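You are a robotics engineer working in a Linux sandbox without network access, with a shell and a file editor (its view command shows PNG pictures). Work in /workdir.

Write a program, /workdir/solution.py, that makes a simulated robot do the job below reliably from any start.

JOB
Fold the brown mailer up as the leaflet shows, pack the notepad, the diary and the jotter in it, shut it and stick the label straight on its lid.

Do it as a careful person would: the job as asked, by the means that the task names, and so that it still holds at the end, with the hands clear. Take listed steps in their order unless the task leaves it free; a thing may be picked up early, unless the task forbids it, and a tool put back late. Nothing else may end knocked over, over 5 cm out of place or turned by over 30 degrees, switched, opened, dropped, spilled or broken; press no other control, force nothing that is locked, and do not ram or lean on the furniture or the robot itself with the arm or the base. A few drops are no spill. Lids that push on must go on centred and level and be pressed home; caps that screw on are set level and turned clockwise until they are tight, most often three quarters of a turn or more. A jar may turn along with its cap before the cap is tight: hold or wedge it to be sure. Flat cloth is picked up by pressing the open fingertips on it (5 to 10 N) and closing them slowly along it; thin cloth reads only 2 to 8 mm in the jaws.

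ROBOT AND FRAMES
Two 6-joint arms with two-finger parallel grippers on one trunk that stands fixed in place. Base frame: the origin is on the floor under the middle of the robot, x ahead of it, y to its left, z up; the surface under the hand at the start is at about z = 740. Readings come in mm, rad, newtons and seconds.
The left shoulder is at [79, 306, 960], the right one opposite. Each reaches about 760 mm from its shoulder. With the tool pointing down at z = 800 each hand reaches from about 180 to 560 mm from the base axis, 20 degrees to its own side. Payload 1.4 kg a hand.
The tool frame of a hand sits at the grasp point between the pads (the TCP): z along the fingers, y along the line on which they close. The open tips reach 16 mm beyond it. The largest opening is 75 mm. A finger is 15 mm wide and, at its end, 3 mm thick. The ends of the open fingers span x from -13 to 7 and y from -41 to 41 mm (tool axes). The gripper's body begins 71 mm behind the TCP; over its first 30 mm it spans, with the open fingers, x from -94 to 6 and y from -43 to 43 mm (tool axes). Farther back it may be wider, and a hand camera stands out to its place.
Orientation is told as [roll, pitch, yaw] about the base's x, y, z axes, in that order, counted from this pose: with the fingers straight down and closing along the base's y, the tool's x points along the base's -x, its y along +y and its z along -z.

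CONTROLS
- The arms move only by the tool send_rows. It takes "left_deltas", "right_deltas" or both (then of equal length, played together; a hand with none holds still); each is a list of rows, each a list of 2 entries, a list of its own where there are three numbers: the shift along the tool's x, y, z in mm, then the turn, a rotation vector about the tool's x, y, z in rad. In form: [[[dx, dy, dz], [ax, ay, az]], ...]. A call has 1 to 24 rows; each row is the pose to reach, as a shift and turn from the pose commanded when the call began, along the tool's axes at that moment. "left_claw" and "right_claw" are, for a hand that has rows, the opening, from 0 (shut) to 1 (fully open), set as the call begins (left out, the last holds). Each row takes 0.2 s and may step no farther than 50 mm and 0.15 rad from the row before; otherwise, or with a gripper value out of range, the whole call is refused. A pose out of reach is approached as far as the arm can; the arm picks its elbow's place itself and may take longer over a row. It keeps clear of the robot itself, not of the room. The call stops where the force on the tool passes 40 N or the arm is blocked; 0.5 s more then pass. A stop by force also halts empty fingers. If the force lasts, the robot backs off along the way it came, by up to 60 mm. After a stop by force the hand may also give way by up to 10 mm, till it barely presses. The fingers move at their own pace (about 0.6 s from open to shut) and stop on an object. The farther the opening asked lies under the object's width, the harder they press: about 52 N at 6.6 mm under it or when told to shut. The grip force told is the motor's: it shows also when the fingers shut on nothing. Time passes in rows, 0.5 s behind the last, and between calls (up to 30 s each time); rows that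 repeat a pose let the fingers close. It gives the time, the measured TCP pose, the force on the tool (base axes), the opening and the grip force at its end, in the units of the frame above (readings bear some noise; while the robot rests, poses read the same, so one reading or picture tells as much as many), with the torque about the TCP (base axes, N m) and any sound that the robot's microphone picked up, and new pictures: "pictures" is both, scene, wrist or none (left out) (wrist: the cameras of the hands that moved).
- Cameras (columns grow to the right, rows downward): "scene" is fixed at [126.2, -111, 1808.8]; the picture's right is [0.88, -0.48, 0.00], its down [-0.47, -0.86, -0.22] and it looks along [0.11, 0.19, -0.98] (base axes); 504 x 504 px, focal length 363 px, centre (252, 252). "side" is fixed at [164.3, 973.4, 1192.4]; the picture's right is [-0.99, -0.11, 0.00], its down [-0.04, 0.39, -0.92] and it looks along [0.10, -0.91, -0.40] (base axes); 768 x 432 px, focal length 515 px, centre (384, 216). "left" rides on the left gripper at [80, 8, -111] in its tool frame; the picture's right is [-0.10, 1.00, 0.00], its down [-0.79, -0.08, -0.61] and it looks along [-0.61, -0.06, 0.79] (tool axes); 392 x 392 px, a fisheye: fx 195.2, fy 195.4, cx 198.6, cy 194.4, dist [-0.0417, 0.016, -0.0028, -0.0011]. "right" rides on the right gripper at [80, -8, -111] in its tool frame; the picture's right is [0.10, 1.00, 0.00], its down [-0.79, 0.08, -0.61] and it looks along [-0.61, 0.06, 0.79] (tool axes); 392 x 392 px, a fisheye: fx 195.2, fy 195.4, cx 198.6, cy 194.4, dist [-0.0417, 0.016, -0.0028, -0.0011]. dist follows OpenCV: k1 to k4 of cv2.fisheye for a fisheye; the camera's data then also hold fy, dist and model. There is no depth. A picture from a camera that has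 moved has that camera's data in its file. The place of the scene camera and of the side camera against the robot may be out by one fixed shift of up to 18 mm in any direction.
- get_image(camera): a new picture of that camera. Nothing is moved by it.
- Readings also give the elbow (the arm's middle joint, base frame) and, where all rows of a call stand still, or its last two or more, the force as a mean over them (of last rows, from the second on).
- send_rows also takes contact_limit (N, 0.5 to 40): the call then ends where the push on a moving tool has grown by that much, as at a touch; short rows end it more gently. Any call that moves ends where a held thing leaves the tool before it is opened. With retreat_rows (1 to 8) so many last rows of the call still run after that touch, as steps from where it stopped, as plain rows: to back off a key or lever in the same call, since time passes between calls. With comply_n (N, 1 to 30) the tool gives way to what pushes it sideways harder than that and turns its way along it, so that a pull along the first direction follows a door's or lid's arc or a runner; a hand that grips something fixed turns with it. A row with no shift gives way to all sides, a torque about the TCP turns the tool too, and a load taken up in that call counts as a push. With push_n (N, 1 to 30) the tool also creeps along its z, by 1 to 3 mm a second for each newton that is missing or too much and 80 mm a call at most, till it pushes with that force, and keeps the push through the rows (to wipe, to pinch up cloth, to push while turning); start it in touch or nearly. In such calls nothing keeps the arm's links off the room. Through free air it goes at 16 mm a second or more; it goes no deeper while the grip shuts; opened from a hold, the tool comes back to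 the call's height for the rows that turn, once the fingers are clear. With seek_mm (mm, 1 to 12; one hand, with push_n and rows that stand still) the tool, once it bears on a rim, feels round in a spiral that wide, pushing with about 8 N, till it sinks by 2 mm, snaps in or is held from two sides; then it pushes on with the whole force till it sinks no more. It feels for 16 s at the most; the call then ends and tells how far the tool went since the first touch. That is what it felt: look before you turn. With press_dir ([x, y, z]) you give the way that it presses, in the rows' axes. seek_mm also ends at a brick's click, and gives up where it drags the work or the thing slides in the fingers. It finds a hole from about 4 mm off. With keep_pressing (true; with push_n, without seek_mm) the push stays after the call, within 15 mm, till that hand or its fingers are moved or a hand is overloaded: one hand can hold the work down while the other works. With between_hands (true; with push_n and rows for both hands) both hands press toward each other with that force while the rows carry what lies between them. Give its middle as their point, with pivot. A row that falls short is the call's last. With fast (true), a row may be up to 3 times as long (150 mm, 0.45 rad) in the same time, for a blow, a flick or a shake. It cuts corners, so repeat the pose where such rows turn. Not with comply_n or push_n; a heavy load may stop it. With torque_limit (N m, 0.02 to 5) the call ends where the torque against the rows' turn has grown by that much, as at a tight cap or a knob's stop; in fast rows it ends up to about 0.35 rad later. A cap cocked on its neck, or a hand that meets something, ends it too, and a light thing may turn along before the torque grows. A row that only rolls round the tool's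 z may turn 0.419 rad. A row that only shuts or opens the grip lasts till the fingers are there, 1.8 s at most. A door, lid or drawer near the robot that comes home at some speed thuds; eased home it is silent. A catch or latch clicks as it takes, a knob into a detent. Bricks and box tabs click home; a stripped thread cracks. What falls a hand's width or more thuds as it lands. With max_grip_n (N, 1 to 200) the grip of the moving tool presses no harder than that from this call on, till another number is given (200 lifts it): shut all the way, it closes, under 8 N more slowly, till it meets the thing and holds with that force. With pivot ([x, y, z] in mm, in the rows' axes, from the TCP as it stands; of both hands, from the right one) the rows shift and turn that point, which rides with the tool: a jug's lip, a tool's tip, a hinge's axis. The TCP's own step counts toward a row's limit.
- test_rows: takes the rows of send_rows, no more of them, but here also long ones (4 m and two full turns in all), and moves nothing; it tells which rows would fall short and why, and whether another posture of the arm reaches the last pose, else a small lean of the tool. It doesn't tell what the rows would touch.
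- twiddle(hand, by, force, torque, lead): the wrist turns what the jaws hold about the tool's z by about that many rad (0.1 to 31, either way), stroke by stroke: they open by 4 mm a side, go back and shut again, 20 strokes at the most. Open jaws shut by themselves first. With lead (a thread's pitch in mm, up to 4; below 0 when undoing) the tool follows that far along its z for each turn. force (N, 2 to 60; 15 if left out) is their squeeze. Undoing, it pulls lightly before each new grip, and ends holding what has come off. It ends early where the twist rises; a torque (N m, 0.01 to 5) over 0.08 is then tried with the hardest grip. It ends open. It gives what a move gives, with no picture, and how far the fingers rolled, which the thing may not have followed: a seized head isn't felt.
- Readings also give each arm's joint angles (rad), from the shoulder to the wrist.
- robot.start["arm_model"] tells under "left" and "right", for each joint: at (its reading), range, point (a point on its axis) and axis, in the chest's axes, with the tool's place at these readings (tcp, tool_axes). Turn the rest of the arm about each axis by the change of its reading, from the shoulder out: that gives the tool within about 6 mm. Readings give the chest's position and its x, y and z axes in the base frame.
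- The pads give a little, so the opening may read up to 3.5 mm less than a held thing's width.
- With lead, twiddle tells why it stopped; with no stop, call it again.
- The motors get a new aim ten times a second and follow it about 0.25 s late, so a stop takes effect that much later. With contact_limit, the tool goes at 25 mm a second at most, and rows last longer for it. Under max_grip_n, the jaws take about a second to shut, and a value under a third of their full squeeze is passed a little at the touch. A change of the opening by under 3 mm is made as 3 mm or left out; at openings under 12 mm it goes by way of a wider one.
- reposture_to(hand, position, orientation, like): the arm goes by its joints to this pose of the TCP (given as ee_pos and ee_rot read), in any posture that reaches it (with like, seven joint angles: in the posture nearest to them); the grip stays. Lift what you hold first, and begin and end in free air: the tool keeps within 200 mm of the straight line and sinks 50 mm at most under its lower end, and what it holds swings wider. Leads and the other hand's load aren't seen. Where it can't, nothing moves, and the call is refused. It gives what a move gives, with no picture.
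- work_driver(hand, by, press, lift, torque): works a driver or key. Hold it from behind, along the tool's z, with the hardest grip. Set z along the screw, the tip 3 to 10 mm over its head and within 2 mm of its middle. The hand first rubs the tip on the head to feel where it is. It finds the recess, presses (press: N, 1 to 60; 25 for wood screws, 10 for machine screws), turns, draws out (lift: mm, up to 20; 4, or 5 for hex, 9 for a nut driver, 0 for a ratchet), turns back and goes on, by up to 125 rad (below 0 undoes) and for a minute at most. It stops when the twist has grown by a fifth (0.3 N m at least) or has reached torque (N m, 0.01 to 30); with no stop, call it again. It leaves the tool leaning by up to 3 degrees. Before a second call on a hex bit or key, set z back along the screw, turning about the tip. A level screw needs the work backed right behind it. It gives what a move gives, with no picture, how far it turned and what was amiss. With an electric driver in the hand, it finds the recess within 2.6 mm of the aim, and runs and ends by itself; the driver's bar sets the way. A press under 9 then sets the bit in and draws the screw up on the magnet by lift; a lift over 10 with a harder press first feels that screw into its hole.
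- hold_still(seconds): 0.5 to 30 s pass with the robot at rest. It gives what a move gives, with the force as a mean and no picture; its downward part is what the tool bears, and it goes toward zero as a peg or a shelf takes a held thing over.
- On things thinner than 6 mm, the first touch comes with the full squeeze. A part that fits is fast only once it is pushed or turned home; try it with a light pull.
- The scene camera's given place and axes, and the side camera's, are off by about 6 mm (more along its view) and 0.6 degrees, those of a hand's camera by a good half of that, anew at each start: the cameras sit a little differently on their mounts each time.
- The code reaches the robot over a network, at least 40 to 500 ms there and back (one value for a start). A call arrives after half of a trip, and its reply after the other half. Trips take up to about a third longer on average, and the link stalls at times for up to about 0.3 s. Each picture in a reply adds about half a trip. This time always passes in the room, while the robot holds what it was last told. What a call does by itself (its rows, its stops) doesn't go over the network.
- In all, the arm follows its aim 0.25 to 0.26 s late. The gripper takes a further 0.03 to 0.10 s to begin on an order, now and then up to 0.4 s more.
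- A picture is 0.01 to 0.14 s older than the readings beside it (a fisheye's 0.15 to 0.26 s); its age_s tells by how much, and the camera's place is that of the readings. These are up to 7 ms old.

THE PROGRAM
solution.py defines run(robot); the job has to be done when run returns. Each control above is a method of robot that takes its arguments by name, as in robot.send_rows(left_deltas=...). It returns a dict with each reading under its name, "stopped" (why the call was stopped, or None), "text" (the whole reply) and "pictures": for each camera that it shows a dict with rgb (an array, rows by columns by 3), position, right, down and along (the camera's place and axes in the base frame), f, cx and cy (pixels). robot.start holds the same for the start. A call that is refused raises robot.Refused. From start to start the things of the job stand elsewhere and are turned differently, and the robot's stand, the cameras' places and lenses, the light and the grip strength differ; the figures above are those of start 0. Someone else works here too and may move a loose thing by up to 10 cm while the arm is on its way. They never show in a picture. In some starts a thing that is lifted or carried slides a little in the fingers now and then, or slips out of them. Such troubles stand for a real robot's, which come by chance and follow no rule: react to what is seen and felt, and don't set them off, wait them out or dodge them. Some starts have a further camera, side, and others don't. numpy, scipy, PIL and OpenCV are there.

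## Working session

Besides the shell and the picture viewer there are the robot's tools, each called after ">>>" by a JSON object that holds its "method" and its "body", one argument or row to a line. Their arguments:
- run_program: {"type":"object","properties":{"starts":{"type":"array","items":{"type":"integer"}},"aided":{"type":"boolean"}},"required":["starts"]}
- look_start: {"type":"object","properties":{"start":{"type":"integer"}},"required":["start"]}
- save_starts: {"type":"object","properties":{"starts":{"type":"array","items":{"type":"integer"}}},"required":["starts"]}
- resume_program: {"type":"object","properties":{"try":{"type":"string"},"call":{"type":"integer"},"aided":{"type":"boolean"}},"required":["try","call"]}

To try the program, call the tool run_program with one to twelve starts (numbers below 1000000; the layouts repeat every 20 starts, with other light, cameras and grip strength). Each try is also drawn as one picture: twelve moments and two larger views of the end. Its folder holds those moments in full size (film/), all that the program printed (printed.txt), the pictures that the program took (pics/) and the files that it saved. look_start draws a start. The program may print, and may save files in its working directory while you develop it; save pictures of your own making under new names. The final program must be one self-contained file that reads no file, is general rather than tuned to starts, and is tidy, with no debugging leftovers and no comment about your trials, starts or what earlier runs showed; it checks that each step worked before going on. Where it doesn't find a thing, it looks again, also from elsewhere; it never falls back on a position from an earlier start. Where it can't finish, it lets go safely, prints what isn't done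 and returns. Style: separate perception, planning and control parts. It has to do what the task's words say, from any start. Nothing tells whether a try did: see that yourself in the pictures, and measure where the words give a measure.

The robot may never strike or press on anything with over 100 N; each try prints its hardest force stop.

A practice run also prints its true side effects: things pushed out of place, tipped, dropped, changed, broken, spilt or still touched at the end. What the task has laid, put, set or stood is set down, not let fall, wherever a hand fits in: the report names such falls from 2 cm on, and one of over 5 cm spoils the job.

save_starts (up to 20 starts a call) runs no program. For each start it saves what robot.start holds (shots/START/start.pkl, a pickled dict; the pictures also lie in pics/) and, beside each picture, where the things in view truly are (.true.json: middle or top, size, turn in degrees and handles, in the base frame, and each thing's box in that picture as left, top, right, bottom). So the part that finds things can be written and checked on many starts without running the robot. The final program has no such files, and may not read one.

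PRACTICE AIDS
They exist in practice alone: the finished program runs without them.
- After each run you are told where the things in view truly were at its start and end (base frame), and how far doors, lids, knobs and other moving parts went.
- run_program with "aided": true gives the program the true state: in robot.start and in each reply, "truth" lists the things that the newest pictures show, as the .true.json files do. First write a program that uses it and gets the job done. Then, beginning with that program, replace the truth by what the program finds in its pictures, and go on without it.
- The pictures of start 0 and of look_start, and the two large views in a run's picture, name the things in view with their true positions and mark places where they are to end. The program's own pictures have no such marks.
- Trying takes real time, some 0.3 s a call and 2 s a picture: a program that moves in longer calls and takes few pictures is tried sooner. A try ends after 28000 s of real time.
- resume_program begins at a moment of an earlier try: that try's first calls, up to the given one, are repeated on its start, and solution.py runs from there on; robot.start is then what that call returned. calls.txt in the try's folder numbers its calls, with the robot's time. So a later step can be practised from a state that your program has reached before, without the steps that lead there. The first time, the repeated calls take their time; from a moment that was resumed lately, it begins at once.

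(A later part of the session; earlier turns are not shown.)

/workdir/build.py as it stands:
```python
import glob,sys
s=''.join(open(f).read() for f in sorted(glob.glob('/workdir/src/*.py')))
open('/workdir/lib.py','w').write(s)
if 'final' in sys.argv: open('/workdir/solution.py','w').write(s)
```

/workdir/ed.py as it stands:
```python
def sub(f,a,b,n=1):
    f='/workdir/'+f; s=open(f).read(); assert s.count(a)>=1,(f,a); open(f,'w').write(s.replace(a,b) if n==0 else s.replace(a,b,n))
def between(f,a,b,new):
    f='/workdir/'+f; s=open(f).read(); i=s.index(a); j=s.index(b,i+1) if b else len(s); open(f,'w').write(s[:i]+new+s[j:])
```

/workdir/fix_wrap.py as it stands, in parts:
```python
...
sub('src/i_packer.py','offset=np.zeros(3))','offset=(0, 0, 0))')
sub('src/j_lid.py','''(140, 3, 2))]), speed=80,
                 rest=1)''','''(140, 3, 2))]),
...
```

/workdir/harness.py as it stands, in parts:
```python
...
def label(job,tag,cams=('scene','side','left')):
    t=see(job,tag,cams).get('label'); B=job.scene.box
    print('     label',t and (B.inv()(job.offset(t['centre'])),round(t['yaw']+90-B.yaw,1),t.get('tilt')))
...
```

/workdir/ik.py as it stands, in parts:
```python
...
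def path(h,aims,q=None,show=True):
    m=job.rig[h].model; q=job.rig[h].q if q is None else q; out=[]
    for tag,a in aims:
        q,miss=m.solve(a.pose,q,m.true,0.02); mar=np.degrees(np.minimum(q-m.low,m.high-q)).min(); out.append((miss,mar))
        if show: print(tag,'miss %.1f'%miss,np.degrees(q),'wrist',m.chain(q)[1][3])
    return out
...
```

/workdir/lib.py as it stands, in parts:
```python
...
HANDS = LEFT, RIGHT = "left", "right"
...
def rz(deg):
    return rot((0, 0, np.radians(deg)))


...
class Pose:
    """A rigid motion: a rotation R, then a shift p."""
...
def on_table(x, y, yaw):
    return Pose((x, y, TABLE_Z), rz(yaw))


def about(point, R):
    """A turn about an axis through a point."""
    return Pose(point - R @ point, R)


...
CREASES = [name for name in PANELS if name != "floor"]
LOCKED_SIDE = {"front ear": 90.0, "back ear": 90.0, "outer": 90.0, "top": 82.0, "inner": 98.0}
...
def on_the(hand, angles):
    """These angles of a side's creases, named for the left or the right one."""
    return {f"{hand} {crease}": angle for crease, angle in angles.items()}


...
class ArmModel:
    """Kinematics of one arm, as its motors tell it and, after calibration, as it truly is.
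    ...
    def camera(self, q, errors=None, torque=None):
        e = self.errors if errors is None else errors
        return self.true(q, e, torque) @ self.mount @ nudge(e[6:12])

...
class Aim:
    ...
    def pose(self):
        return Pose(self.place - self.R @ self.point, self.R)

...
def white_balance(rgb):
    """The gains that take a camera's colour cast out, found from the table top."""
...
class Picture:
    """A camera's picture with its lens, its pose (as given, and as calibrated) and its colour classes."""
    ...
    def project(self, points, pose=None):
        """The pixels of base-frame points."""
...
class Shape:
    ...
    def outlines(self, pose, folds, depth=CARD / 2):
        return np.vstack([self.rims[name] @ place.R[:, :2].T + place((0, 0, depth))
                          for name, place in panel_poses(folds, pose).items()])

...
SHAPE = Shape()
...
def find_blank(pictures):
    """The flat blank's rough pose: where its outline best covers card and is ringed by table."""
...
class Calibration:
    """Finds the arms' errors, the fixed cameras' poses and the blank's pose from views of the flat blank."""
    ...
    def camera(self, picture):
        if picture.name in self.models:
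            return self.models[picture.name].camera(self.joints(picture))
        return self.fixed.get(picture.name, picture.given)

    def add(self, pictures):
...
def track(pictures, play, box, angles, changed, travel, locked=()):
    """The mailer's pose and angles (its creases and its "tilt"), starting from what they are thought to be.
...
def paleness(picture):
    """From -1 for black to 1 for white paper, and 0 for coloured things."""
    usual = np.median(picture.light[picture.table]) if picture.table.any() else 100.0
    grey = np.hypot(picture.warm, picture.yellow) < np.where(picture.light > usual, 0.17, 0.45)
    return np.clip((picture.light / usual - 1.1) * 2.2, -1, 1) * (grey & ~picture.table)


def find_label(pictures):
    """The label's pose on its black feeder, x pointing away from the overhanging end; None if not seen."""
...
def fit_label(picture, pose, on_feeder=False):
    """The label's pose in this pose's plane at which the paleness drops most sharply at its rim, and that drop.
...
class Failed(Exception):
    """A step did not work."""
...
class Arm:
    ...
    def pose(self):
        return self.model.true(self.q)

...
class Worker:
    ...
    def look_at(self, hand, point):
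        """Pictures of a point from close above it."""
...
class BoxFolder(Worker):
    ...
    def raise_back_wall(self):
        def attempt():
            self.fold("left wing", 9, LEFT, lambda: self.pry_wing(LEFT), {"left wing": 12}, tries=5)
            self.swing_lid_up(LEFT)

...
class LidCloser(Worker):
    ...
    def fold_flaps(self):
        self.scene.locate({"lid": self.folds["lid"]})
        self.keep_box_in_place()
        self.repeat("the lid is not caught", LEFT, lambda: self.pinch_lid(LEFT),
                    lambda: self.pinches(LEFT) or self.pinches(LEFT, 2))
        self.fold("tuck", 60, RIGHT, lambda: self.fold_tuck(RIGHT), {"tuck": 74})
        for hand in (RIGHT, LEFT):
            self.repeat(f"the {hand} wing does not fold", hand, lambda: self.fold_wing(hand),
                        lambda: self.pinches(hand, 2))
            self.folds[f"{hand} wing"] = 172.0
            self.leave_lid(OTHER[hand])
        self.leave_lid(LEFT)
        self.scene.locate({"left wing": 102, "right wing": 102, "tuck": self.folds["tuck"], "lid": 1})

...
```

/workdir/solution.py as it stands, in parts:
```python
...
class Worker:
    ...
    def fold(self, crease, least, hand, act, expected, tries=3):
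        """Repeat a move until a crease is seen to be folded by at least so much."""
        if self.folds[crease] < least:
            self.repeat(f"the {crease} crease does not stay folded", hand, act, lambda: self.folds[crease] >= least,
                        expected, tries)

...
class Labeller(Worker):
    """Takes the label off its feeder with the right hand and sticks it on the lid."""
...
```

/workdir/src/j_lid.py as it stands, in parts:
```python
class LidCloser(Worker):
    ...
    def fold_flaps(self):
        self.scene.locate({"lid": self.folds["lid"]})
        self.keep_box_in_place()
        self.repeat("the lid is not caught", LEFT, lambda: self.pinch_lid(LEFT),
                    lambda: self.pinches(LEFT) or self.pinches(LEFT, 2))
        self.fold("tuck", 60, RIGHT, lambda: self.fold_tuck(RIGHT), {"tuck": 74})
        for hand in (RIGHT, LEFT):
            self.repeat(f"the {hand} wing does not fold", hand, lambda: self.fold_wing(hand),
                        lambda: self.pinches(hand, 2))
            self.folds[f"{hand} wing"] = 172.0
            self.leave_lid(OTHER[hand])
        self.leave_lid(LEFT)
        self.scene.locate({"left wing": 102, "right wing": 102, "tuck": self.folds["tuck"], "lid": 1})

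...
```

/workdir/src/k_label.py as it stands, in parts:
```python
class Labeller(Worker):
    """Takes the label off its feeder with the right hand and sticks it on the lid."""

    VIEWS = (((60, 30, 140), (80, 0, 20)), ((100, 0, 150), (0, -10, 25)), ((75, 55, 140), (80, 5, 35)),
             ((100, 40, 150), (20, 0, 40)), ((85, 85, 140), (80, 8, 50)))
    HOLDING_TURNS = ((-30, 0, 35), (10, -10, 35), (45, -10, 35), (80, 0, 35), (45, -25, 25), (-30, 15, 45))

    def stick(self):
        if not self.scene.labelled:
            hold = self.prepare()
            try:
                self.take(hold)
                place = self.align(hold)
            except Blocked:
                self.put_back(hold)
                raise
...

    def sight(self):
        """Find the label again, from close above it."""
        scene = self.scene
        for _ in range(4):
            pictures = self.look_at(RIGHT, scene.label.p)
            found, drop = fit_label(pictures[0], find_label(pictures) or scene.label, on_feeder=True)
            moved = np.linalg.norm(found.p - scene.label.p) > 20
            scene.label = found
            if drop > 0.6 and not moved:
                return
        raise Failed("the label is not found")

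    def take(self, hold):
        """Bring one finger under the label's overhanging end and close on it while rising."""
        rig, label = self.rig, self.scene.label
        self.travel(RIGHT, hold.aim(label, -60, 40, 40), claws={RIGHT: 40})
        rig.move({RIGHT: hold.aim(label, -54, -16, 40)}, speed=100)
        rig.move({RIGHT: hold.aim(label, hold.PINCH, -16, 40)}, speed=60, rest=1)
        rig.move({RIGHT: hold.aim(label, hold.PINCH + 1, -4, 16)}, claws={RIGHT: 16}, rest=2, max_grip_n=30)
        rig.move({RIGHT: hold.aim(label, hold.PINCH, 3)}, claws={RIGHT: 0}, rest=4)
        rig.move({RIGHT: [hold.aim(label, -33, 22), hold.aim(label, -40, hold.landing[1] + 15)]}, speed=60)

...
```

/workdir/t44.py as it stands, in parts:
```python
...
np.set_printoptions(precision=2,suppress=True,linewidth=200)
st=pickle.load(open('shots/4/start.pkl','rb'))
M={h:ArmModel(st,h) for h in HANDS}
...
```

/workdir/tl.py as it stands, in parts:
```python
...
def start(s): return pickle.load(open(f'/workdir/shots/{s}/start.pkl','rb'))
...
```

View /workdir/runs/177_start510/film.png

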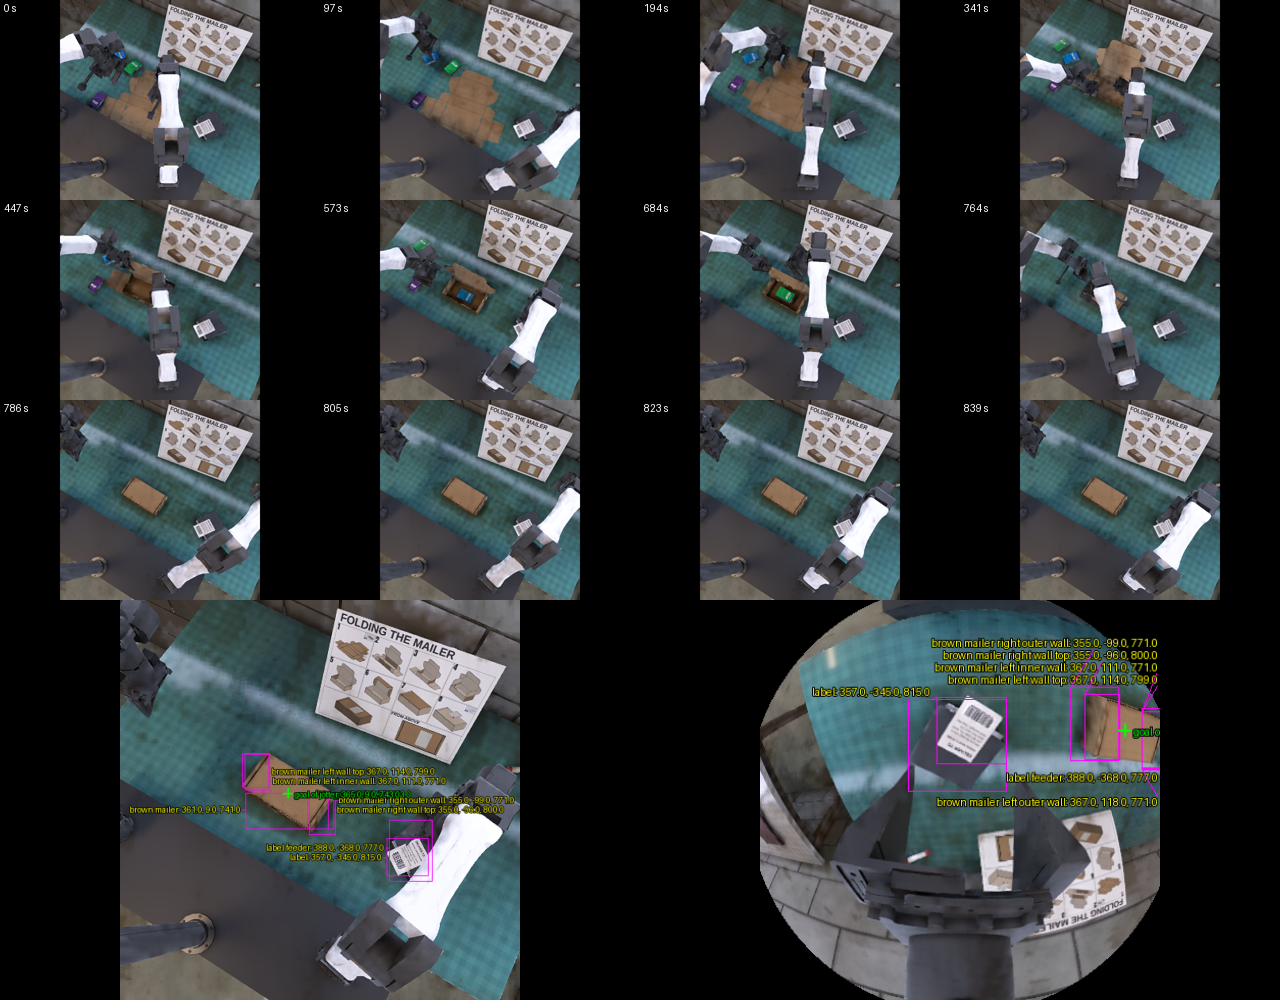

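```bash
cd /workdir && python3 build.py && cat > lab510.py <<'EOF'
import json,glob,sys,cv2,numpy as np
from lib import *
np.set_printoptions(precision=0,suppress=True,linewidth=200)
def load(d,f,gains):
    j=json.load(open(f'{d}/pics/{f}.json')); j['rgb']=cv2.imread(f'{d}/pics/{f}.png')[...,::-1].copy(); n=f.split('_')[1]
    return Picture(n,j,gains[n])
def gains_of(d):
    g={}
    for n in ('scene','left','right'):
        f=sorted(glob.glob(f'{d}/pics/*_{n}.png'))[0]; g[n]=white_balance(cv2.imread(f)[...,::-1])
    return g
if __name__=='__main__':
    d='runs/177_start510'; g=gains_of(d); print(sorted(glob.glob(d+'/pics/*.png'))[:4],g)
    true=Pose((357,-345,815),rz(-36)); tiles=[]
    for n in (488,491,494,497,508,511,514,517,528,531,534,537):
        ps=[load(d,f'{n}_right',g),load(d,f'{n+1}_scene',g)]
        f=find_label(ps); s,drop=fit_label(ps[0],f or true,True); s2,d2=fit_label(ps[0],true,True)
        print(n,ps[0].pose.p,'find',f and (f.p,round(f.yaw)),'fit',s.p,round(s.yaw),round(drop,2),'from truth',s2.p,round(s2.yaw),round(d2,2),'usual',np.median(ps[0].light[ps[0].table]))
        if n in (488,491,508,537):
            pl=((paleness(ps[0])+1)*127).astype(np.uint8); tiles.append(np.vstack([ps[0].rgb[...,::-1],cv2.cvtColor(pl,cv2.COLOR_GRAY2BGR)]))
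    cv2.imwrite('v510.png',np.hstack(tiles))
EOF
python3 lab510.py
```

```text
['runs/177_start510/pics/000_left.png', 'runs/177_start510/pics/000_right.png', 'runs/177_start510/pics/000_scene.png', 'runs/177_start510/pics/000_side.png'] {'scene': array([1., 1., 1.], dtype=float32), 'left': array([1., 1., 1.], dtype=float32), 'right': array([1., 1., 1.], dtype=float32)}
488 [ 271. -343. 1065.] find (array([ 528., -423.,  815.]), 60) fit [ 485. -404.  815.] 57 0.26 from truth [ 359. -355.  815.] -35 1.2 usual 102.02572
491 [ 415. -399. 1014.] find (array([ 180., -387.,  815.]), -48) fit [ 157. -386.  815.] -64 0.0 from truth [ 335. -349.  815.] -52 0.0 usual 83.84941
494 [ 427. -455.  994.] find (array([ 348., -348.,  815.]), -36) fit [ 326. -352.  815.] -52 0.0 from truth [ 335. -349.  815.] -52 0.0 usual 66.79531
497 [ 250. -344. 1066.] find (array([ 489., -432.,  815.]), 60) fit [ 476. -421.  815.] 56 0.29 from truth [ 359. -353.  815.] -35 1.16 usual 99.83371
508 [ 272. -341. 1065.] find (array([ 528., -423.,  815.]), 60) fit [ 545. -424.  815.] 72 0.21 from truth [ 360. -353.  815.] -35 1.2 usual 96.813614
511 [ 413. -396. 1016.] find (array([ 180., -390.,  815.]), -48) fit [ 157. -389.  815.] -64 0.0 from truth [ 335. -349.  815.] -52 0.0 usual 87.88651
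514 [ 428. -455.  997.] find (array([ 348., -348.,  815.]), -36) fit [ 326. -352.  815.] -52 0.0 from truth [ 335. -349.  815.] -52 0.0 usual 70.29837
517 [ 248. -344. 1066.] find (array([ 483., -429.,  815.]), 60) fit [ 476. -421.  815.] 58 0.33 from truth [ 359. -353.  815.] -35 1.16 usual 99.47939
528 [ 270. -343. 1064.] find (array([ 522., -426.,  815.]), 60) fit [ 510. -413.  815.] 73 0.21 from truth [ 360. -352.  815.] -35 1.21 usual 97.50829
531 [ 403. -393. 1022.] find (array([ 180., -384.,  815.]), -42) fit [ 157. -385.  815.] -58 0.0 from truth [ 335. -349.  815.] -52 0.0 usual 84.184166
534 [ 430. -455. 1000.] find (array([ 348., -348.,  815.]), -36) fit [ 326. -352.  815.] -52 0.0 from truth [ 335. -349.  815.] -52 0.0 usual 72.53264
537 [ 249. -344. 1066.] find (array([ 486., -432.,  815.]), 60) fit [ 479. -418.  815.] 56 0.28 from truth [ 359. -354.  815.] -35 1.16 usual 97.55744
```

View /workdir/v510.png

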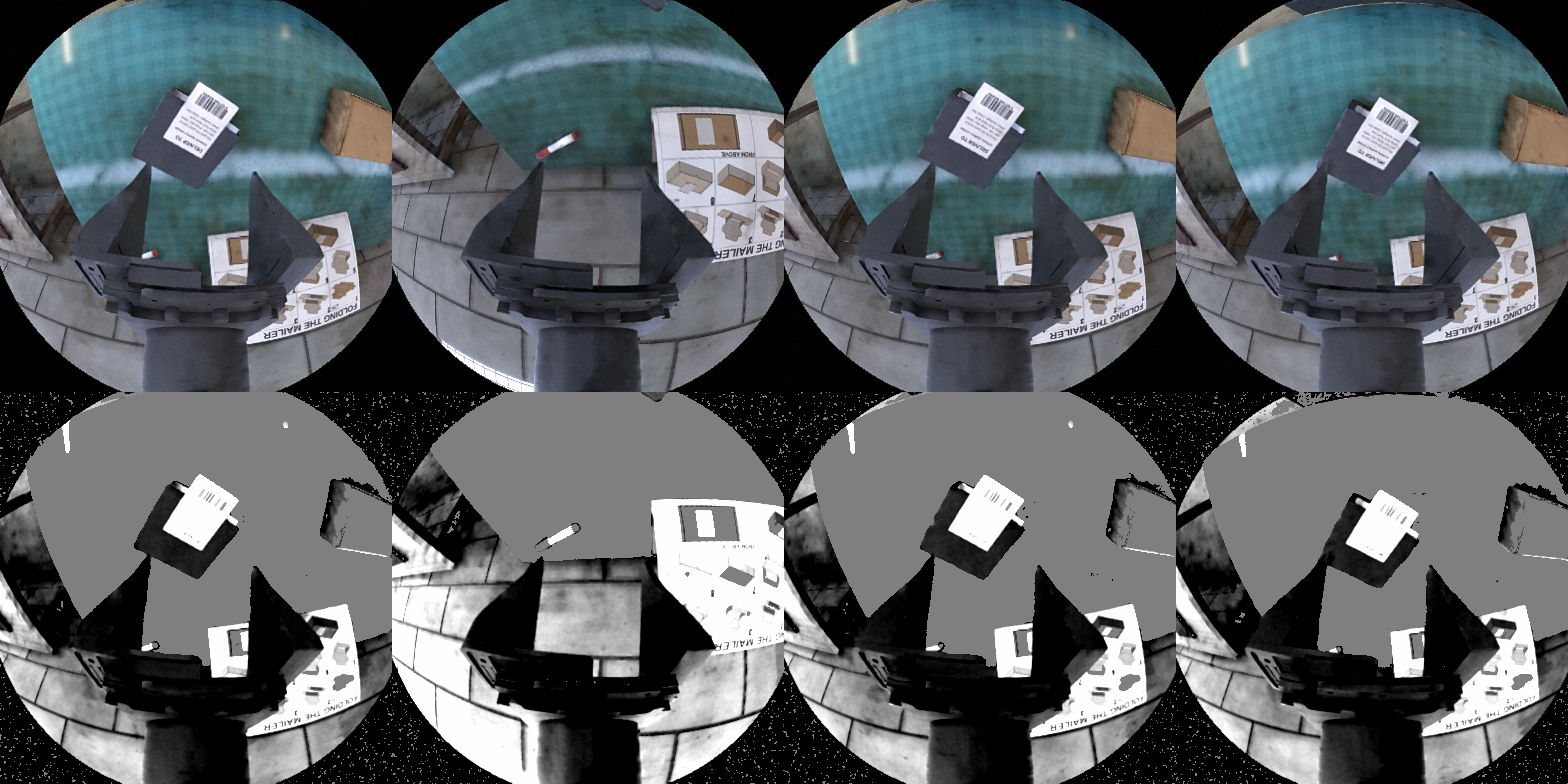

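```bash
cd /workdir && ls runs/177_start524/pics | grep scene.png | tail -32 | tr '\n' ' '; python3 - <<'EOF'
import cv2,glob,numpy as np
d='runs/177_start524/pics/'
fs=sorted(glob.glob(d+'*_scene.png'))[-22:-4]
tiles=[]
for f in fs:
    im=cv2.imread(f); h,w=im.shape[:2]
    tiles.append(cv2.putText(cv2.resize(im,(360,360)),f.split('/')[-1][:3],(4,18),0,0.6,(0,255,255),2))
cv2.imwrite('v524.png',np.vstack([np.hstack(tiles[i:i+6]) for i in (0,6,12)]))
EOF
```

```text
254_scene.png 260_scene.png 284_scene.png 309_scene.png 317_scene.png 337_scene.png 346_scene.png 357_scene.png 362_scene.png 370_scene.png 381_scene.png 386_scene.png 401_scene.png 406_scene.png 414_scene.png 425_scene.png 428_scene.png 436_scene.png 450_scene.png 457_scene.png 464_scene.png 473_scene.png 476_scene.png 483_scene.png 493_scene.png 503_scene.png 510_scene.png 528_scene.png 547_scene.png 555_scene.png 608_scene.png 644_scene.png 
```

View /workdir/v524.png

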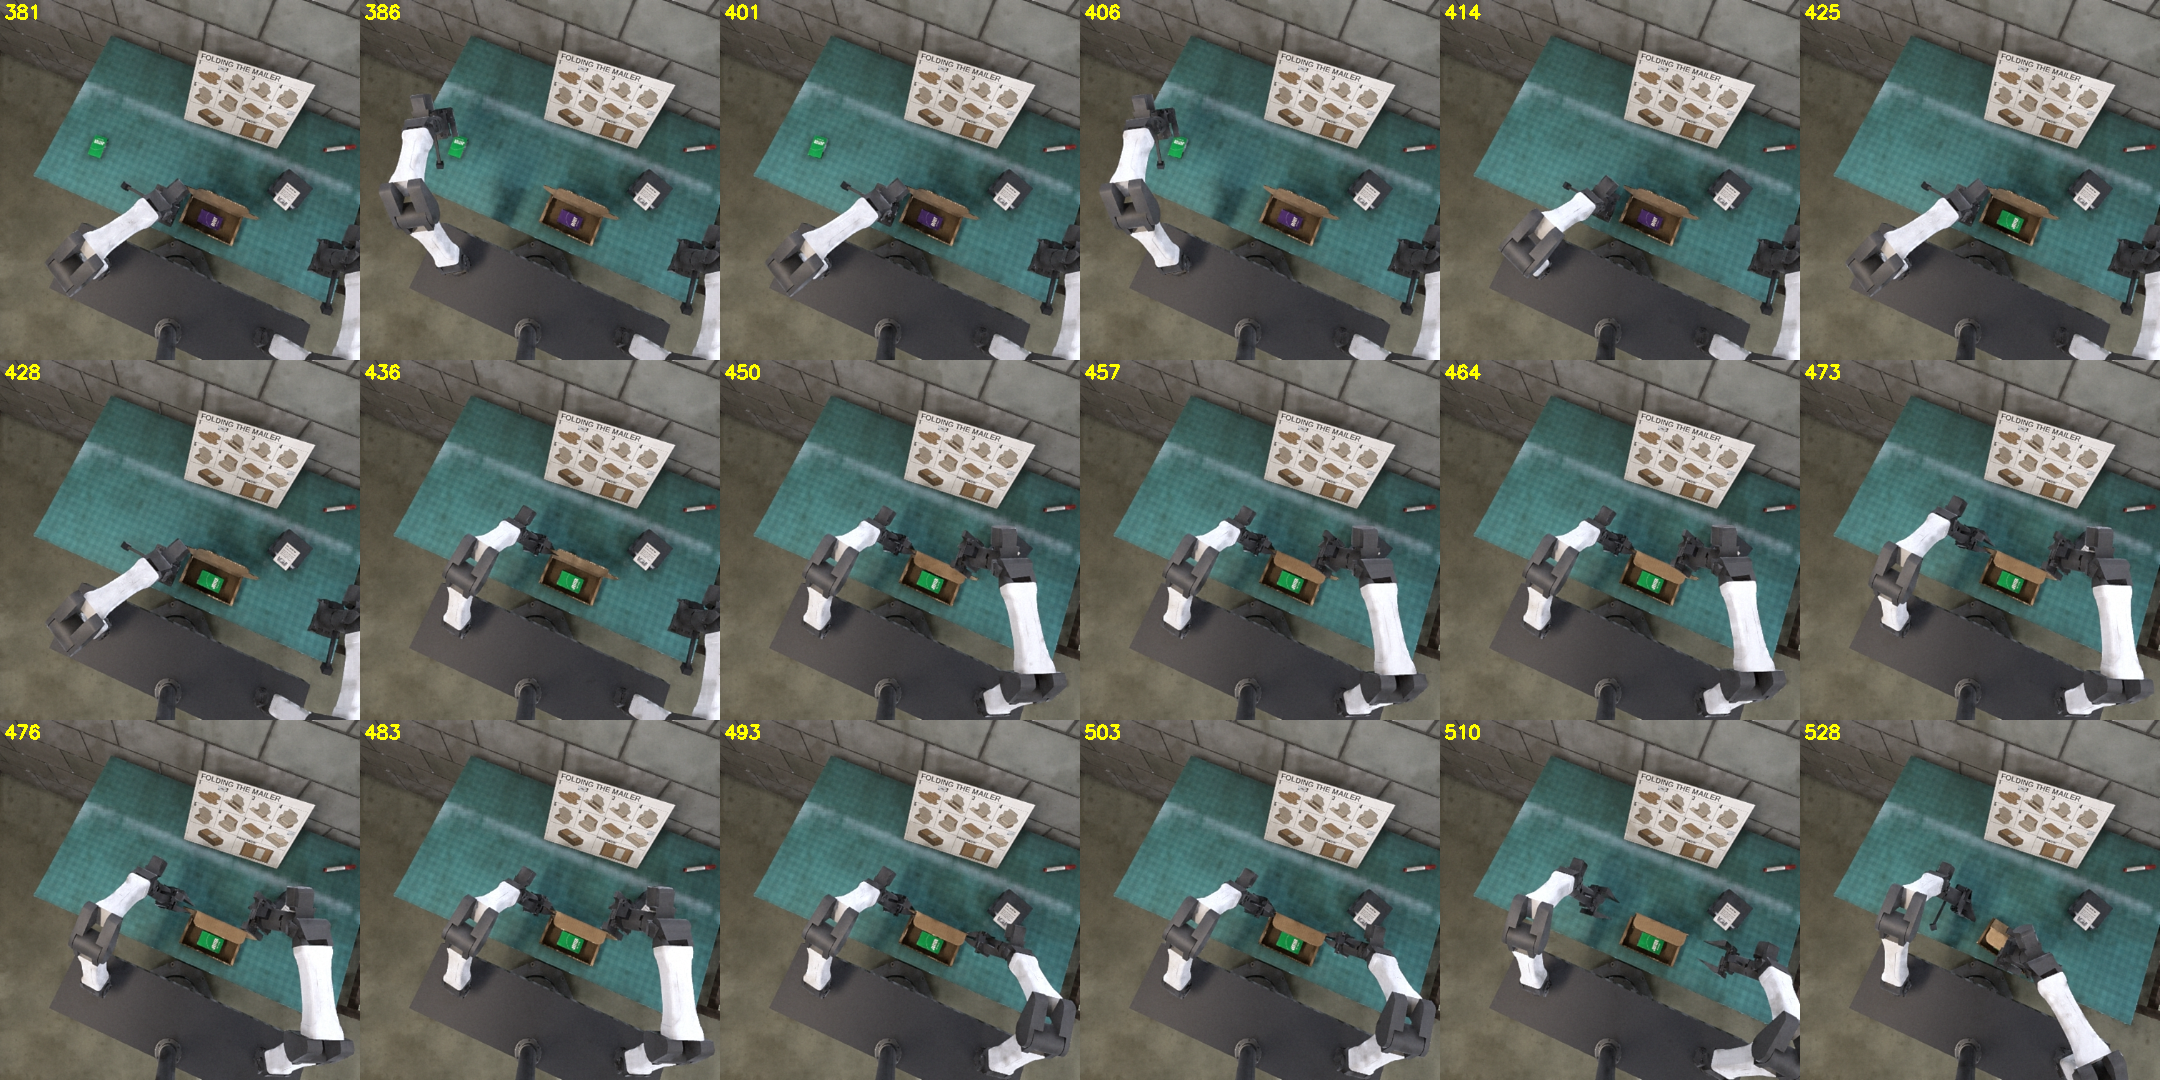

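```bash
cd /workdir && cat > fix_sight.py <<'EOF'
from ed import *
between('src/k_label.py','    def sight(self):','    def take(self, hold):','''    def sight(self):
        """Find the label again from close above it; where it is not seen sharply, look from round about."""
        scene, point = self.scene, self.scene.label.p
        for shift in self.SEARCH:
            pictures = self.look_at(RIGHT, point)
            guesses = filter(None, (scene.label, find_label(pictures[:1]), find_label(pictures)))
            found, drop = max((fit_label(pictures[0], guess, on_feeder=True) for guess in guesses),
                              key=lambda fit: fit[1])
            if drop > 0.6:
                scene.label = found
                if np.linalg.norm(found.p - point) < 20:
                    return
            point = found.p if drop > 0.6 else scene.label.p + shift
        raise Failed("the label is not found")

''')
sub('src/k_label.py','''(45, -25, 25), (-30, 15, 45))
''','''(45, -25, 25), (-30, 15, 45))
    SEARCH = ((80, 0, 0), (0, -90, 0), (0, 90, 0), (-80, 0, 0), (0, 0, 0), (0, 0, 0))
''')
EOF
python3 fix_sight.py && python3 build.py && cat > laball.py <<'EOF'
from lab510 import *
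import time,os
TRUE={404:(559,-234,-109),409:(440,-356,-63),415:(506,-268,-88),418:(604,-322,-59),401:(449,-439,-111),402:(423,-355,-111),405:(294,-288,-113),408:(554,-349,-94),412:(361,-398,-120),416:(398,-449,-62),417:(421,-219,-97),406:(406,-203,-95),500:(294,-278,-73),503:(245,-223,-55),507:(347,-341,-57),510:(357,-345,-126),511:(398,-483,-56),513:(386,-309,-70),514:(404,-226,-97),519:(333,-298,-70)}
LAY={k%20:v for k,v in TRUE.items()}
rng=np.random.default_rng(0)
for d in sorted(glob.glob('runs/17[67]_start*'))[int(sys.argv[1])::2]:
    s=int(d.split('start')[1]); x,y,a=LAY[s%20]; true=Pose((x,y,815),rz(a+90)); g=gains_of(d)
    names=sorted(os.path.basename(f)[:-4] for f in glob.glob(d+'/pics/*.png'))
    pairs=[(n,m) for n,m in zip(names,names[1:]) if n.endswith('right') and m.endswith('scene') and int(m[:3])==int(n[:3])+1 and int(n[:3])>300 and f'{int(n[:3])-1:03d}_left' not in names]
    for n,m in pairs[:2]:
        ps=[load(d,n,g),load(d,m,g)]; out=[]; t=time.time()
        f1,f2=find_label(ps[:1]),find_label(ps)
        for seed in (true@Pose((4,-4,0),rz(3)),f1,f2):
            if seed is None: out.append('none'); continue
            p,drop=fit_label(ps[0],seed,True); out.append(f'{np.linalg.norm(p.p-true.p):4.0f}mm {p.yaw-true.yaw:4.0f}d {drop:.2f}')
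        print(s,n,' | '.join(out),f'{time.time()-t:.1f}s',flush=True)
EOF
(python3 laball.py 0 > o1 2>&1 &  python3 laball.py 1 > o2 2>&1; wait); cat o1 o2 | sort
```

```text
401 515_right   11mm    5d 1.45 |   11mm    5d 1.45 |   11mm    5d 1.45 1.7s
401 518_right    5mm    5d 1.51 |    5mm    5d 1.51 |    5mm    5d 1.51 1.8s
402 481_right    4mm   -2d 1.42 |    4mm   -2d 1.42 |    4mm   -2d 1.42 1.0s
404 515_right    9mm   -1d 1.40 |    9mm   -1d 1.40 |    9mm   -1d 1.40 1.0s
405 439_right   11mm    4d 1.24 |   11mm    4d 1.24 |   11mm    4d 1.24 1.0s
406 467_right   15mm   -2d 1.16 |   15mm   -2d 1.16 |   15mm   -2d 1.16 1.0s
408 470_right    9mm   -1d 1.40 |    9mm   -1d 1.40 |    9mm   -1d 1.40 0.9s
409 463_right    7mm    0d 1.29 |    7mm    0d 1.29 |    7mm    0d 1.29 1.6s
409 497_right    8mm    0d 1.29 |    8mm    1d 1.29 |    8mm    1d 1.29 1.2s
412 535_right    7mm    2d 1.26 |    7mm    2d 1.26 |    8mm    2d 1.26 1.7s
415 473_right   12mm    0d 1.37 |   12mm    0d 1.37 |   12mm    0d 1.37 1.2s
416 476_right   13mm    2d 1.29 |   13mm    2d 1.29 |   13mm    2d 1.29 1.7s
416 509_right   13mm    2d 1.32 |   13mm    2d 1.32 |   13mm    2d 1.32 1.4s
417 468_right    6mm    1d 1.38 |    6mm    1d 1.38 |  126mm   30d 0.20 1.5s
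418 482_right    9mm   -0d 1.49 |    9mm   -0d 1.49 |    9mm   -0d 1.49 1.7s
500 499_right   12mm   -0d 1.23 |   11mm   -0d 1.23 |   12mm   -0d 1.23 1.5s
500 528_right   11mm   -1d 1.25 |   11mm   -1d 1.25 |   11mm   -1d 1.24 1.7s
503 439_right    8mm    0d 1.27 |    8mm    0d 1.27 |    8mm   -0d 1.27 1.6s
503 465_right    9mm    0d 1.25 |    9mm    0d 1.26 |  292mm -125d 0.21 1.6s
507 476_right   14mm   -1d 1.29 |   14mm   -1d 1.29 |   14mm   -1d 1.29 1.6s
507 506_right   14mm   -1d 1.32 |   14mm   -1d 1.32 |   14mm   -1d 1.32 1.7s
510 488_right   10mm    1d 1.20 |   10mm    1d 1.20 |  141mm   93d 0.26 1.9s
510 491_right   24mm  -13d 0.00 | none |  204mm  -28d 0.00 5.5s
511 470_right    4mm    1d 1.42 |    4mm    1d 1.42 |    4mm    1d 1.42 1.7s
511 473_right    4mm    0d 1.41 |    4mm    0d 1.41 |    4mm    0d 1.41 1.6s
513 465_right    8mm   -4d 1.31 |    8mm   -4d 1.31 |    8mm   -4d 1.32 0.9s
514 503_right   11mm    4d 1.35 |   11mm    4d 1.35 |   11mm    4d 1.35 1.7s
519 458_right    6mm   -0d 1.34 |    6mm   -0d 1.34 |    6mm   -0d 1.34 0.9s
519 492_right    6mm    0d 1.34 |    6mm    0d 1.34 |    6mm   -0d 1.34 1.0s
524 554_right    7mm   -1d 1.26 |    7mm   -1d 1.26 |    7mm   -1d 1.26 1.9s
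526 477_right   21mm   -2d 1.33 |   21mm   -2d 1.33 |   21mm   -2d 1.33 0.9s
535 463_right   11mm   -0d 1.54 |   11mm   -0d 1.54 |   11mm   -0d 1.54 1.0s
538 462_right    5mm    0d 1.36 |    5mm    0d 1.36 |    5mm    0d 1.36 1.0s
```

```bash
cd /workdir && ls shots | tr '\n' ' '; ls runs/177_start524/pics | grep png | head -40 | tr '\n' ' '; grep -h "tuck\|Tuck" runs/174_start3*/log.txt | head -40 | cut -c1-260
```

```text
0 1 10 11 12 13 14 15 16 17 18 19 2 3 4 5 6 7 8 9 000_left.png 000_right.png 000_scene.png 000_side.png 002_scene.png 003_left.png 004_right.png 006_left.png 007_right.png 010_left.png 011_right.png 013_left.png 014_right.png 017_left.png 018_right.png 021_left.png 022_right.png 024_left.png 026_right.png 028_left.png 029_right.png 032_left.png 033_right.png 037_scene.png 038_left.png 039_right.png 041_scene.png 042_left.png 043_right.png 046_scene.png 047_left.png 048_right.png 051_left.png 052_scene.png 065_left.png 066_scene.png 068_left.png 069_scene.png 082_left.png 083_scene.png   [402] loc fold_flaps (363,-4,-2) tuck=70  THINKS Li=98 Lt=82 
  [447] loc shut (362,-6,-1) lid=91 tuck=89  THINKS Li=98 Lt=82 lid=106 tuck=65 
  [366] loc fold_flaps (351,56,0) tuck=70 ERR(1,3,-0)  
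  [415] loc shut (336,60,-2) Li=87 Lt=92 lid=91 tuck=88  THINKS Li=98 Lt=82 
  [417] loc fold_flaps (357,31,-1) tuck=67   
  [462] loc shut (357,29,-0) lid=91 tuck=88  THINKS Rt=82 tuck=96 
  [442] loc fold_flaps (363,-6,-1) tuck=70  THINKS Li=98 Lt=82 
  [487] loc shut (362,-7,0) lid=91 tuck=89  THINKS Li=98 Lt=82 Rt=82 tuck=100 
  [444] loc fold_flaps (362,-1,-1) tuck=69  THINKS Li=98 Lt=82 
  [491] loc shut (354,-2,-5) lid=91 tuck=88  THINKS Li=98 Lt=82 lid=99 Rt=82 tuck=64 
  [409] loc fold_flaps (361,-3,-1) tuck=68  THINKS Li=98 Lt=82 
  [454] loc shut (361,-3,0) lid=91 tuck=89  THINKS Li=98 Lt=82 Rt=82 
  [417] loc fold_flaps (360,-2,-3) tuck=69  THINKS Li=98 
  [462] loc shut (360,-3,-2) lid=91 tuck=89  THINKS Li=98 Lt=82 lid=106 Rt=82 tuck=68 
  [444] loc fold_flaps (357,-5,-2) tuck=72  THINKS Li=98 Lt=82 
  [491] loc shut (357,-8,-0) lid=91 tuck=88  THINKS Li=98 Lt=82 lid=103 Rt=82 
  [391] loc fold_flaps (362,11,-2) tuck=70  THINKS Li=98 Lt=82 
  [438] loc shut (362,9,-0) lid=91 tuck=89  THINKS Li=98 Lt=82 Rt=82 tuck=98 
  [507] loc fold_flaps (355,-4,-1) tuck=69  THINKS Li=98 Lt=82 
  [554] loc shut (354,-6,-1) lid=91 tuck=89  THINKS Li=98 Lt=82 
  [404] loc fold_flaps (372,13,-2) tuck=71  THINKS Li=98 Lt=82 tuck=54 
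  [411] loc fold_flaps (373,12,-2) tuck=76  THINKS Li=98 Lt=82 
  [468] loc shut (353,17,-4) lid=90 tuck=90  THINKS Li=98 Lt=82 Rt=82 
  [368] loc fold_flaps (362,-7,-2) tuck=69  THINKS Li=98 Lt=82 
  [413] loc shut (360,-8,-1) lid=91 tuck=89  THINKS Li=98 Lt=82 Rt=82 tuck=99 
```

```bash
cd /workdir && cat > tuck524.py <<'EOF'
from lab510 import *
import pickle,os
d='runs/177_start524'; g=gains_of(d); start=pickle.load(open('shots/4/start.pkl','rb'))
models={h:ArmModel(start,h) for h in HANDS}
L=lambda *n:[load(d,x,g) for x in n]
first=L('002_scene','003_left','004_right'); box=find_blank(first); cal=Calibration(models,box); cal.add(first[:1])
for a,b in ((6,7),(10,11),(13,14),(17,18),(21,22),(24,26),(28,29),(32,33)): cal.add(L(f'{a:03d}_left',f'{b:03d}_right'))
print('blank',cal.mailer.p,cal.mailer.yaw)
names=sorted(os.path.basename(f)[:-4] for f in glob.glob(d+'/pics/*.png'))
folds=dict.fromkeys([*CREASES,'tilt'],0.0); lock={**on_the(LEFT,LOCKED_SIDE),**on_the(RIGHT,LOCKED_SIDE),'front':90.,'back':90.}; folds.update(lock)
box=on_table(355,0,-2); tiles=[]
for n in (428,436,450,457,464,473,476,483):
    i=names.index(f'{n}_scene'); ps=L(*names[i:i+3])
    for p in ps: p.pose=cal.camera(p)
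    ch=['tuck'] if n>440 else ['lid']
    box,f,share=track(ps,[0.5,2.7,1.5],box,{**folds,**({'tuck':74} if n>440 else {})},ch,24,set(lock))
    print(n,box.p[:2],round(box.yaw),{k:round(f[k]) for k in ('tuck','lid','left wing','right wing')},round(share,2))
    if n in (450,464,473):
        row=[]
        for p in ps:
            im=p.rgb[...,::-1].copy(); k=392/im.shape[0]; im=cv2.resize(im,None,fx=k*1.3,fy=k*1.3)
            for rim in np.split((p.project(SHAPE.outlines(box,f))*k*1.3).astype(np.int32),SHAPE.cuts): cv2.polylines(im,[rim],True,(0,255,255),1)
            row.append(im[:509,:509])
        tiles.append(np.hstack(row))
cv2.imwrite('v524b.png',np.vstack(tiles))
EOF
python3 tuck524.py
```

```text
blank [401. 105. 740.] -5.293384877065861
428 [363.  -2.] -2 {'tuck': 0, 'lid': -1, 'left wing': 0, 'right wing': 0} 0.64
436 [362.  -3.] -1 {'tuck': 0, 'lid': 0, 'left wing': 0, 'right wing': 0} 0.81
450 [361.  -1.] -2 {'tuck': 61, 'lid': 0, 'left wing': 0, 'right wing': 0} 0.7
457 [362.  -1.] -1 {'tuck': 58, 'lid': 0, 'left wing': 0, 'right wing': 0} 0.69
464 [363.  -2.] -1 {'tuck': 68, 'lid': 0, 'left wing': 0, 'right wing': 0} 0.69
473 [363.  -2.] -1 {'tuck': 81, 'lid': 0, 'left wing': 0, 'right wing': 0} 0.81
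476 [363.  -2.] -1 {'tuck': 80, 'lid': 0, 'left wing': 0, 'right wing': 0} 0.8
483 [362.  -3.] -1 {'tuck': 74, 'lid': 0, 'left wing': 0, 'right wing': 0} 0.73
```

View /workdir/v524b.png

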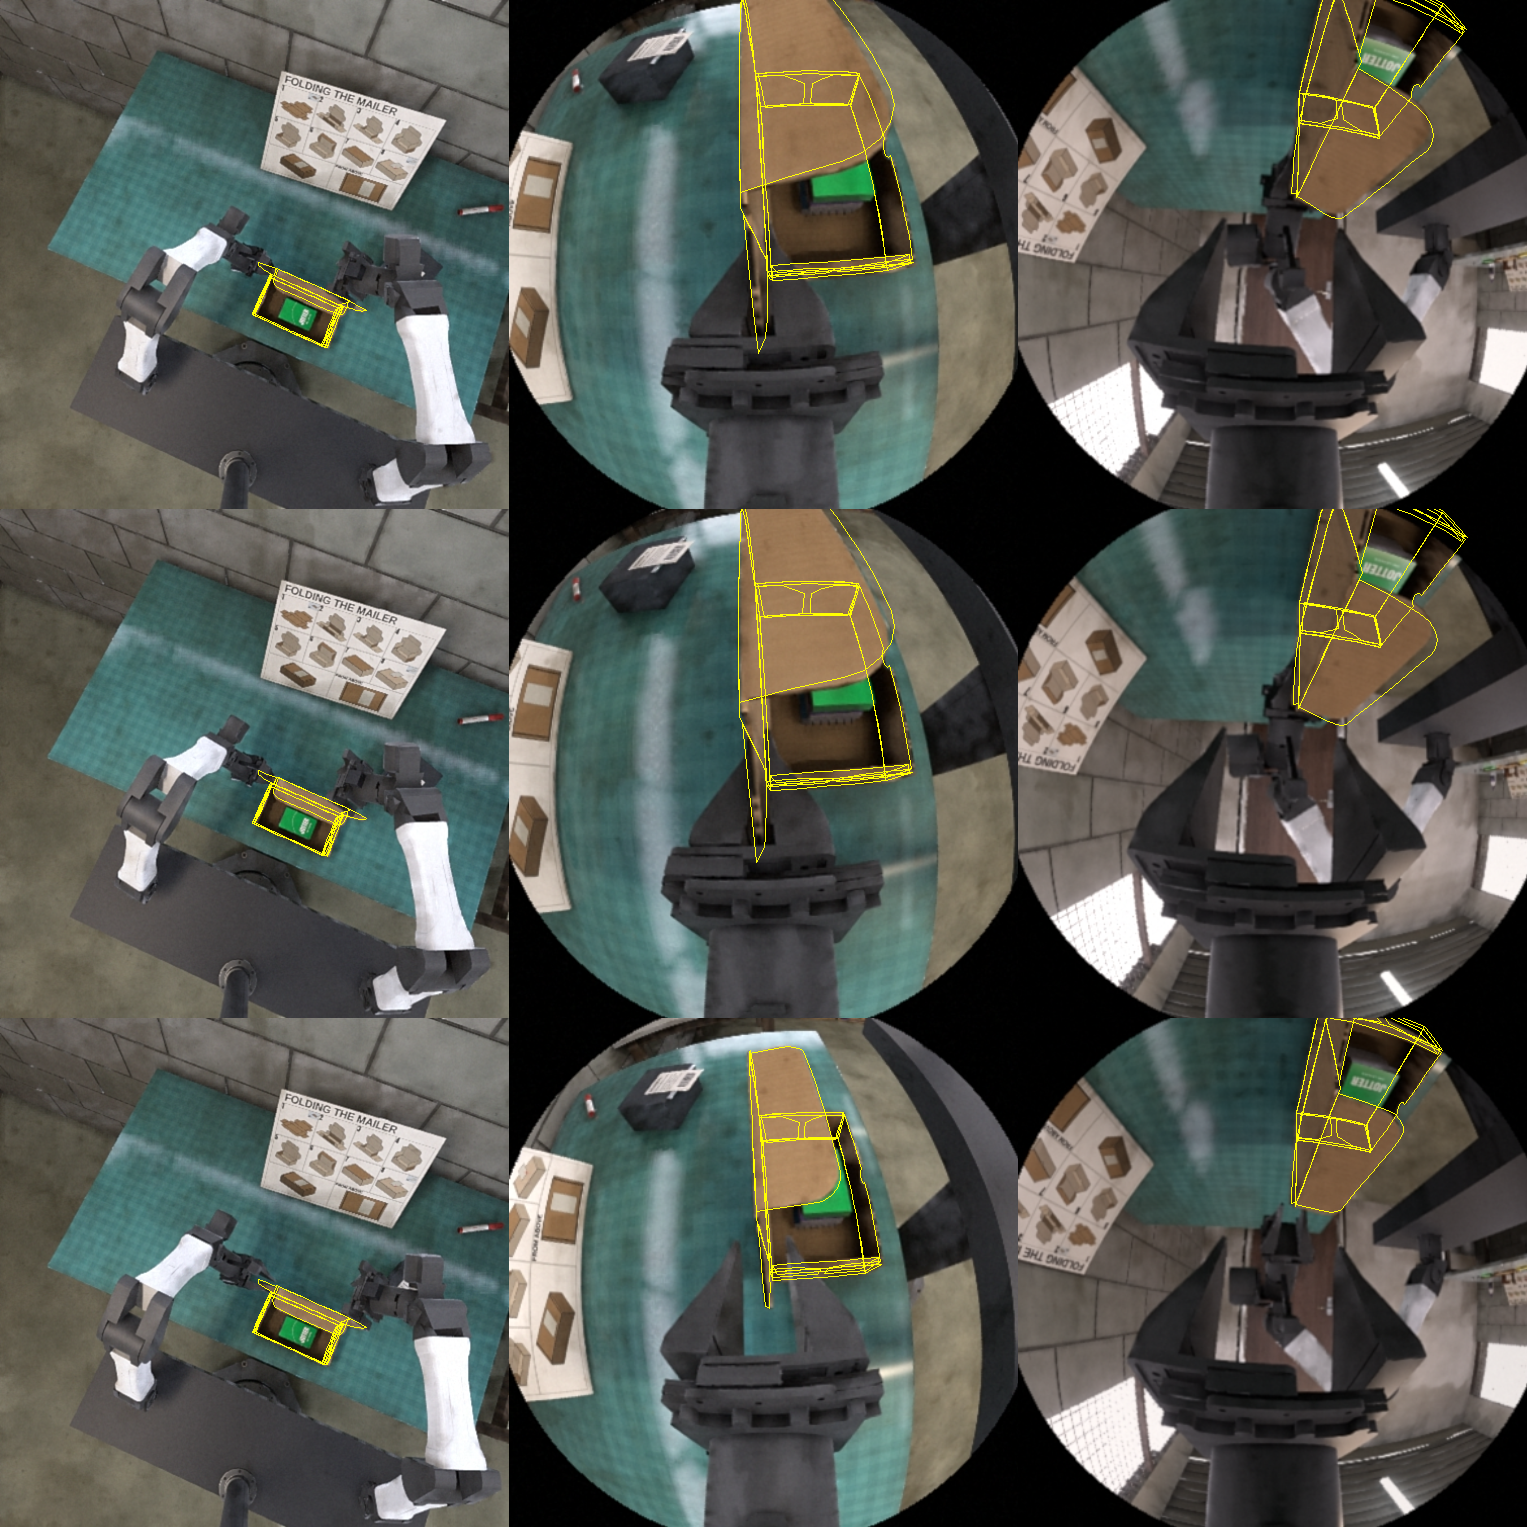

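```bash
cd /workdir && python3 - <<'EOF'
from ed import *
sub('src/j_lid.py','self.fold("tuck", 60, RIGHT','self.fold("tuck", 50, RIGHT')
EOF
python3 build.py final && cp solution.py final_178.py && diff final_177.py solution.py; awk 'length>120' solution.py | wc -l; grep -n "sight" dry.py; cat > t_sight.py <<'EOF'
from lab510 import *
d='runs/177_start510'; g=gains_of(d)
class S: pass
for name,seed,seq in (('known',Pose((352,-347,815),rz(-36)),(488,488)),('moved 100',Pose((440,-400,815),rz(-30)),(488,488,488)),('unseen first',Pose((352,-347,815),rz(-36)),(491,494,488,488))):
    sc=S(); sc.label=seed; w=Labeller(None,sc); it=iter(seq); pts=[]
    def look_at(h,p): n=next(it); pts.append(np.round(p)); return [load(d,f'{n}_right',g),load(d,f'{n+1}_scene',g)]
    w.look_at=look_at; w.sight(); print(name,sc.label.p,round(sc.label.yaw),pts)
EOF
python3 t_sight.py
```

```text
2369c2369
<         self.fold("tuck", 60, RIGHT, lambda: self.fold_tuck(RIGHT), {"tuck": 74})
---
>         self.fold("tuck", 50, RIGHT, lambda: self.fold_tuck(RIGHT), {"tuck": 74})
2495a2496
>     SEARCH = ((80, 0, 0), (0, -90, 0), (0, 90, 0), (-80, 0, 0), (0, 0, 0), (0, 0, 0))
2542,2550c2543,2554
<         """Find the label again, from close above it."""
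<         scene = self.scene
<         for _ in range(4):
<             pictures = self.look_at(RIGHT, scene.label.p)
<             found, drop = fit_label(pictures[0], find_label(pictures) or scene.label, on_feeder=True)
<             moved = np.linalg.norm(found.p - scene.label.p) > 20
<             scene.label = found
<             if drop > 0.6 and not moved:
<                 return
---
>         """Find the label again from close above it; where it is not seen sharply, look from round about."""
>         scene, point = self.scene, self.scene.label.p
>         for shift in self.SEARCH:
>             pictures = self.look_at(RIGHT, point)
>             guesses = filter(None, (scene.label, find_label(pictures[:1]), find_label(pictures)))
>             found, drop = max((fit_label(pictures[0], guess, on_feeder=True) for guess in guesses),
>                               key=lambda fit: fit[1])
>             if drop > 0.6:
>                 scene.label = found
>                 if np.linalg.norm(found.p - point) < 20:
>                     return
>             point = found.p if drop > 0.6 else scene.label.p + shift
0
27:def psight(s,b,among,p=None):
30:Packer.sight=psight
34:Labeller.sight=lambda s:s.look_at(RIGHT,s.scene.label.p)
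known [ 359. -355.  815.] -35 [array([ 352., -347.,  815.])]
moved 100 [ 359. -355.  815.] -35 [array([ 440., -400.,  815.]), array([ 359., -355.,  815.])]
unseen first [ 359. -355.  815.] -35 [array([ 352., -347.,  815.]), array([ 432., -347.,  815.]), array([ 352., -437.,  815.]), array([ 359., -355.,  815.])]
```

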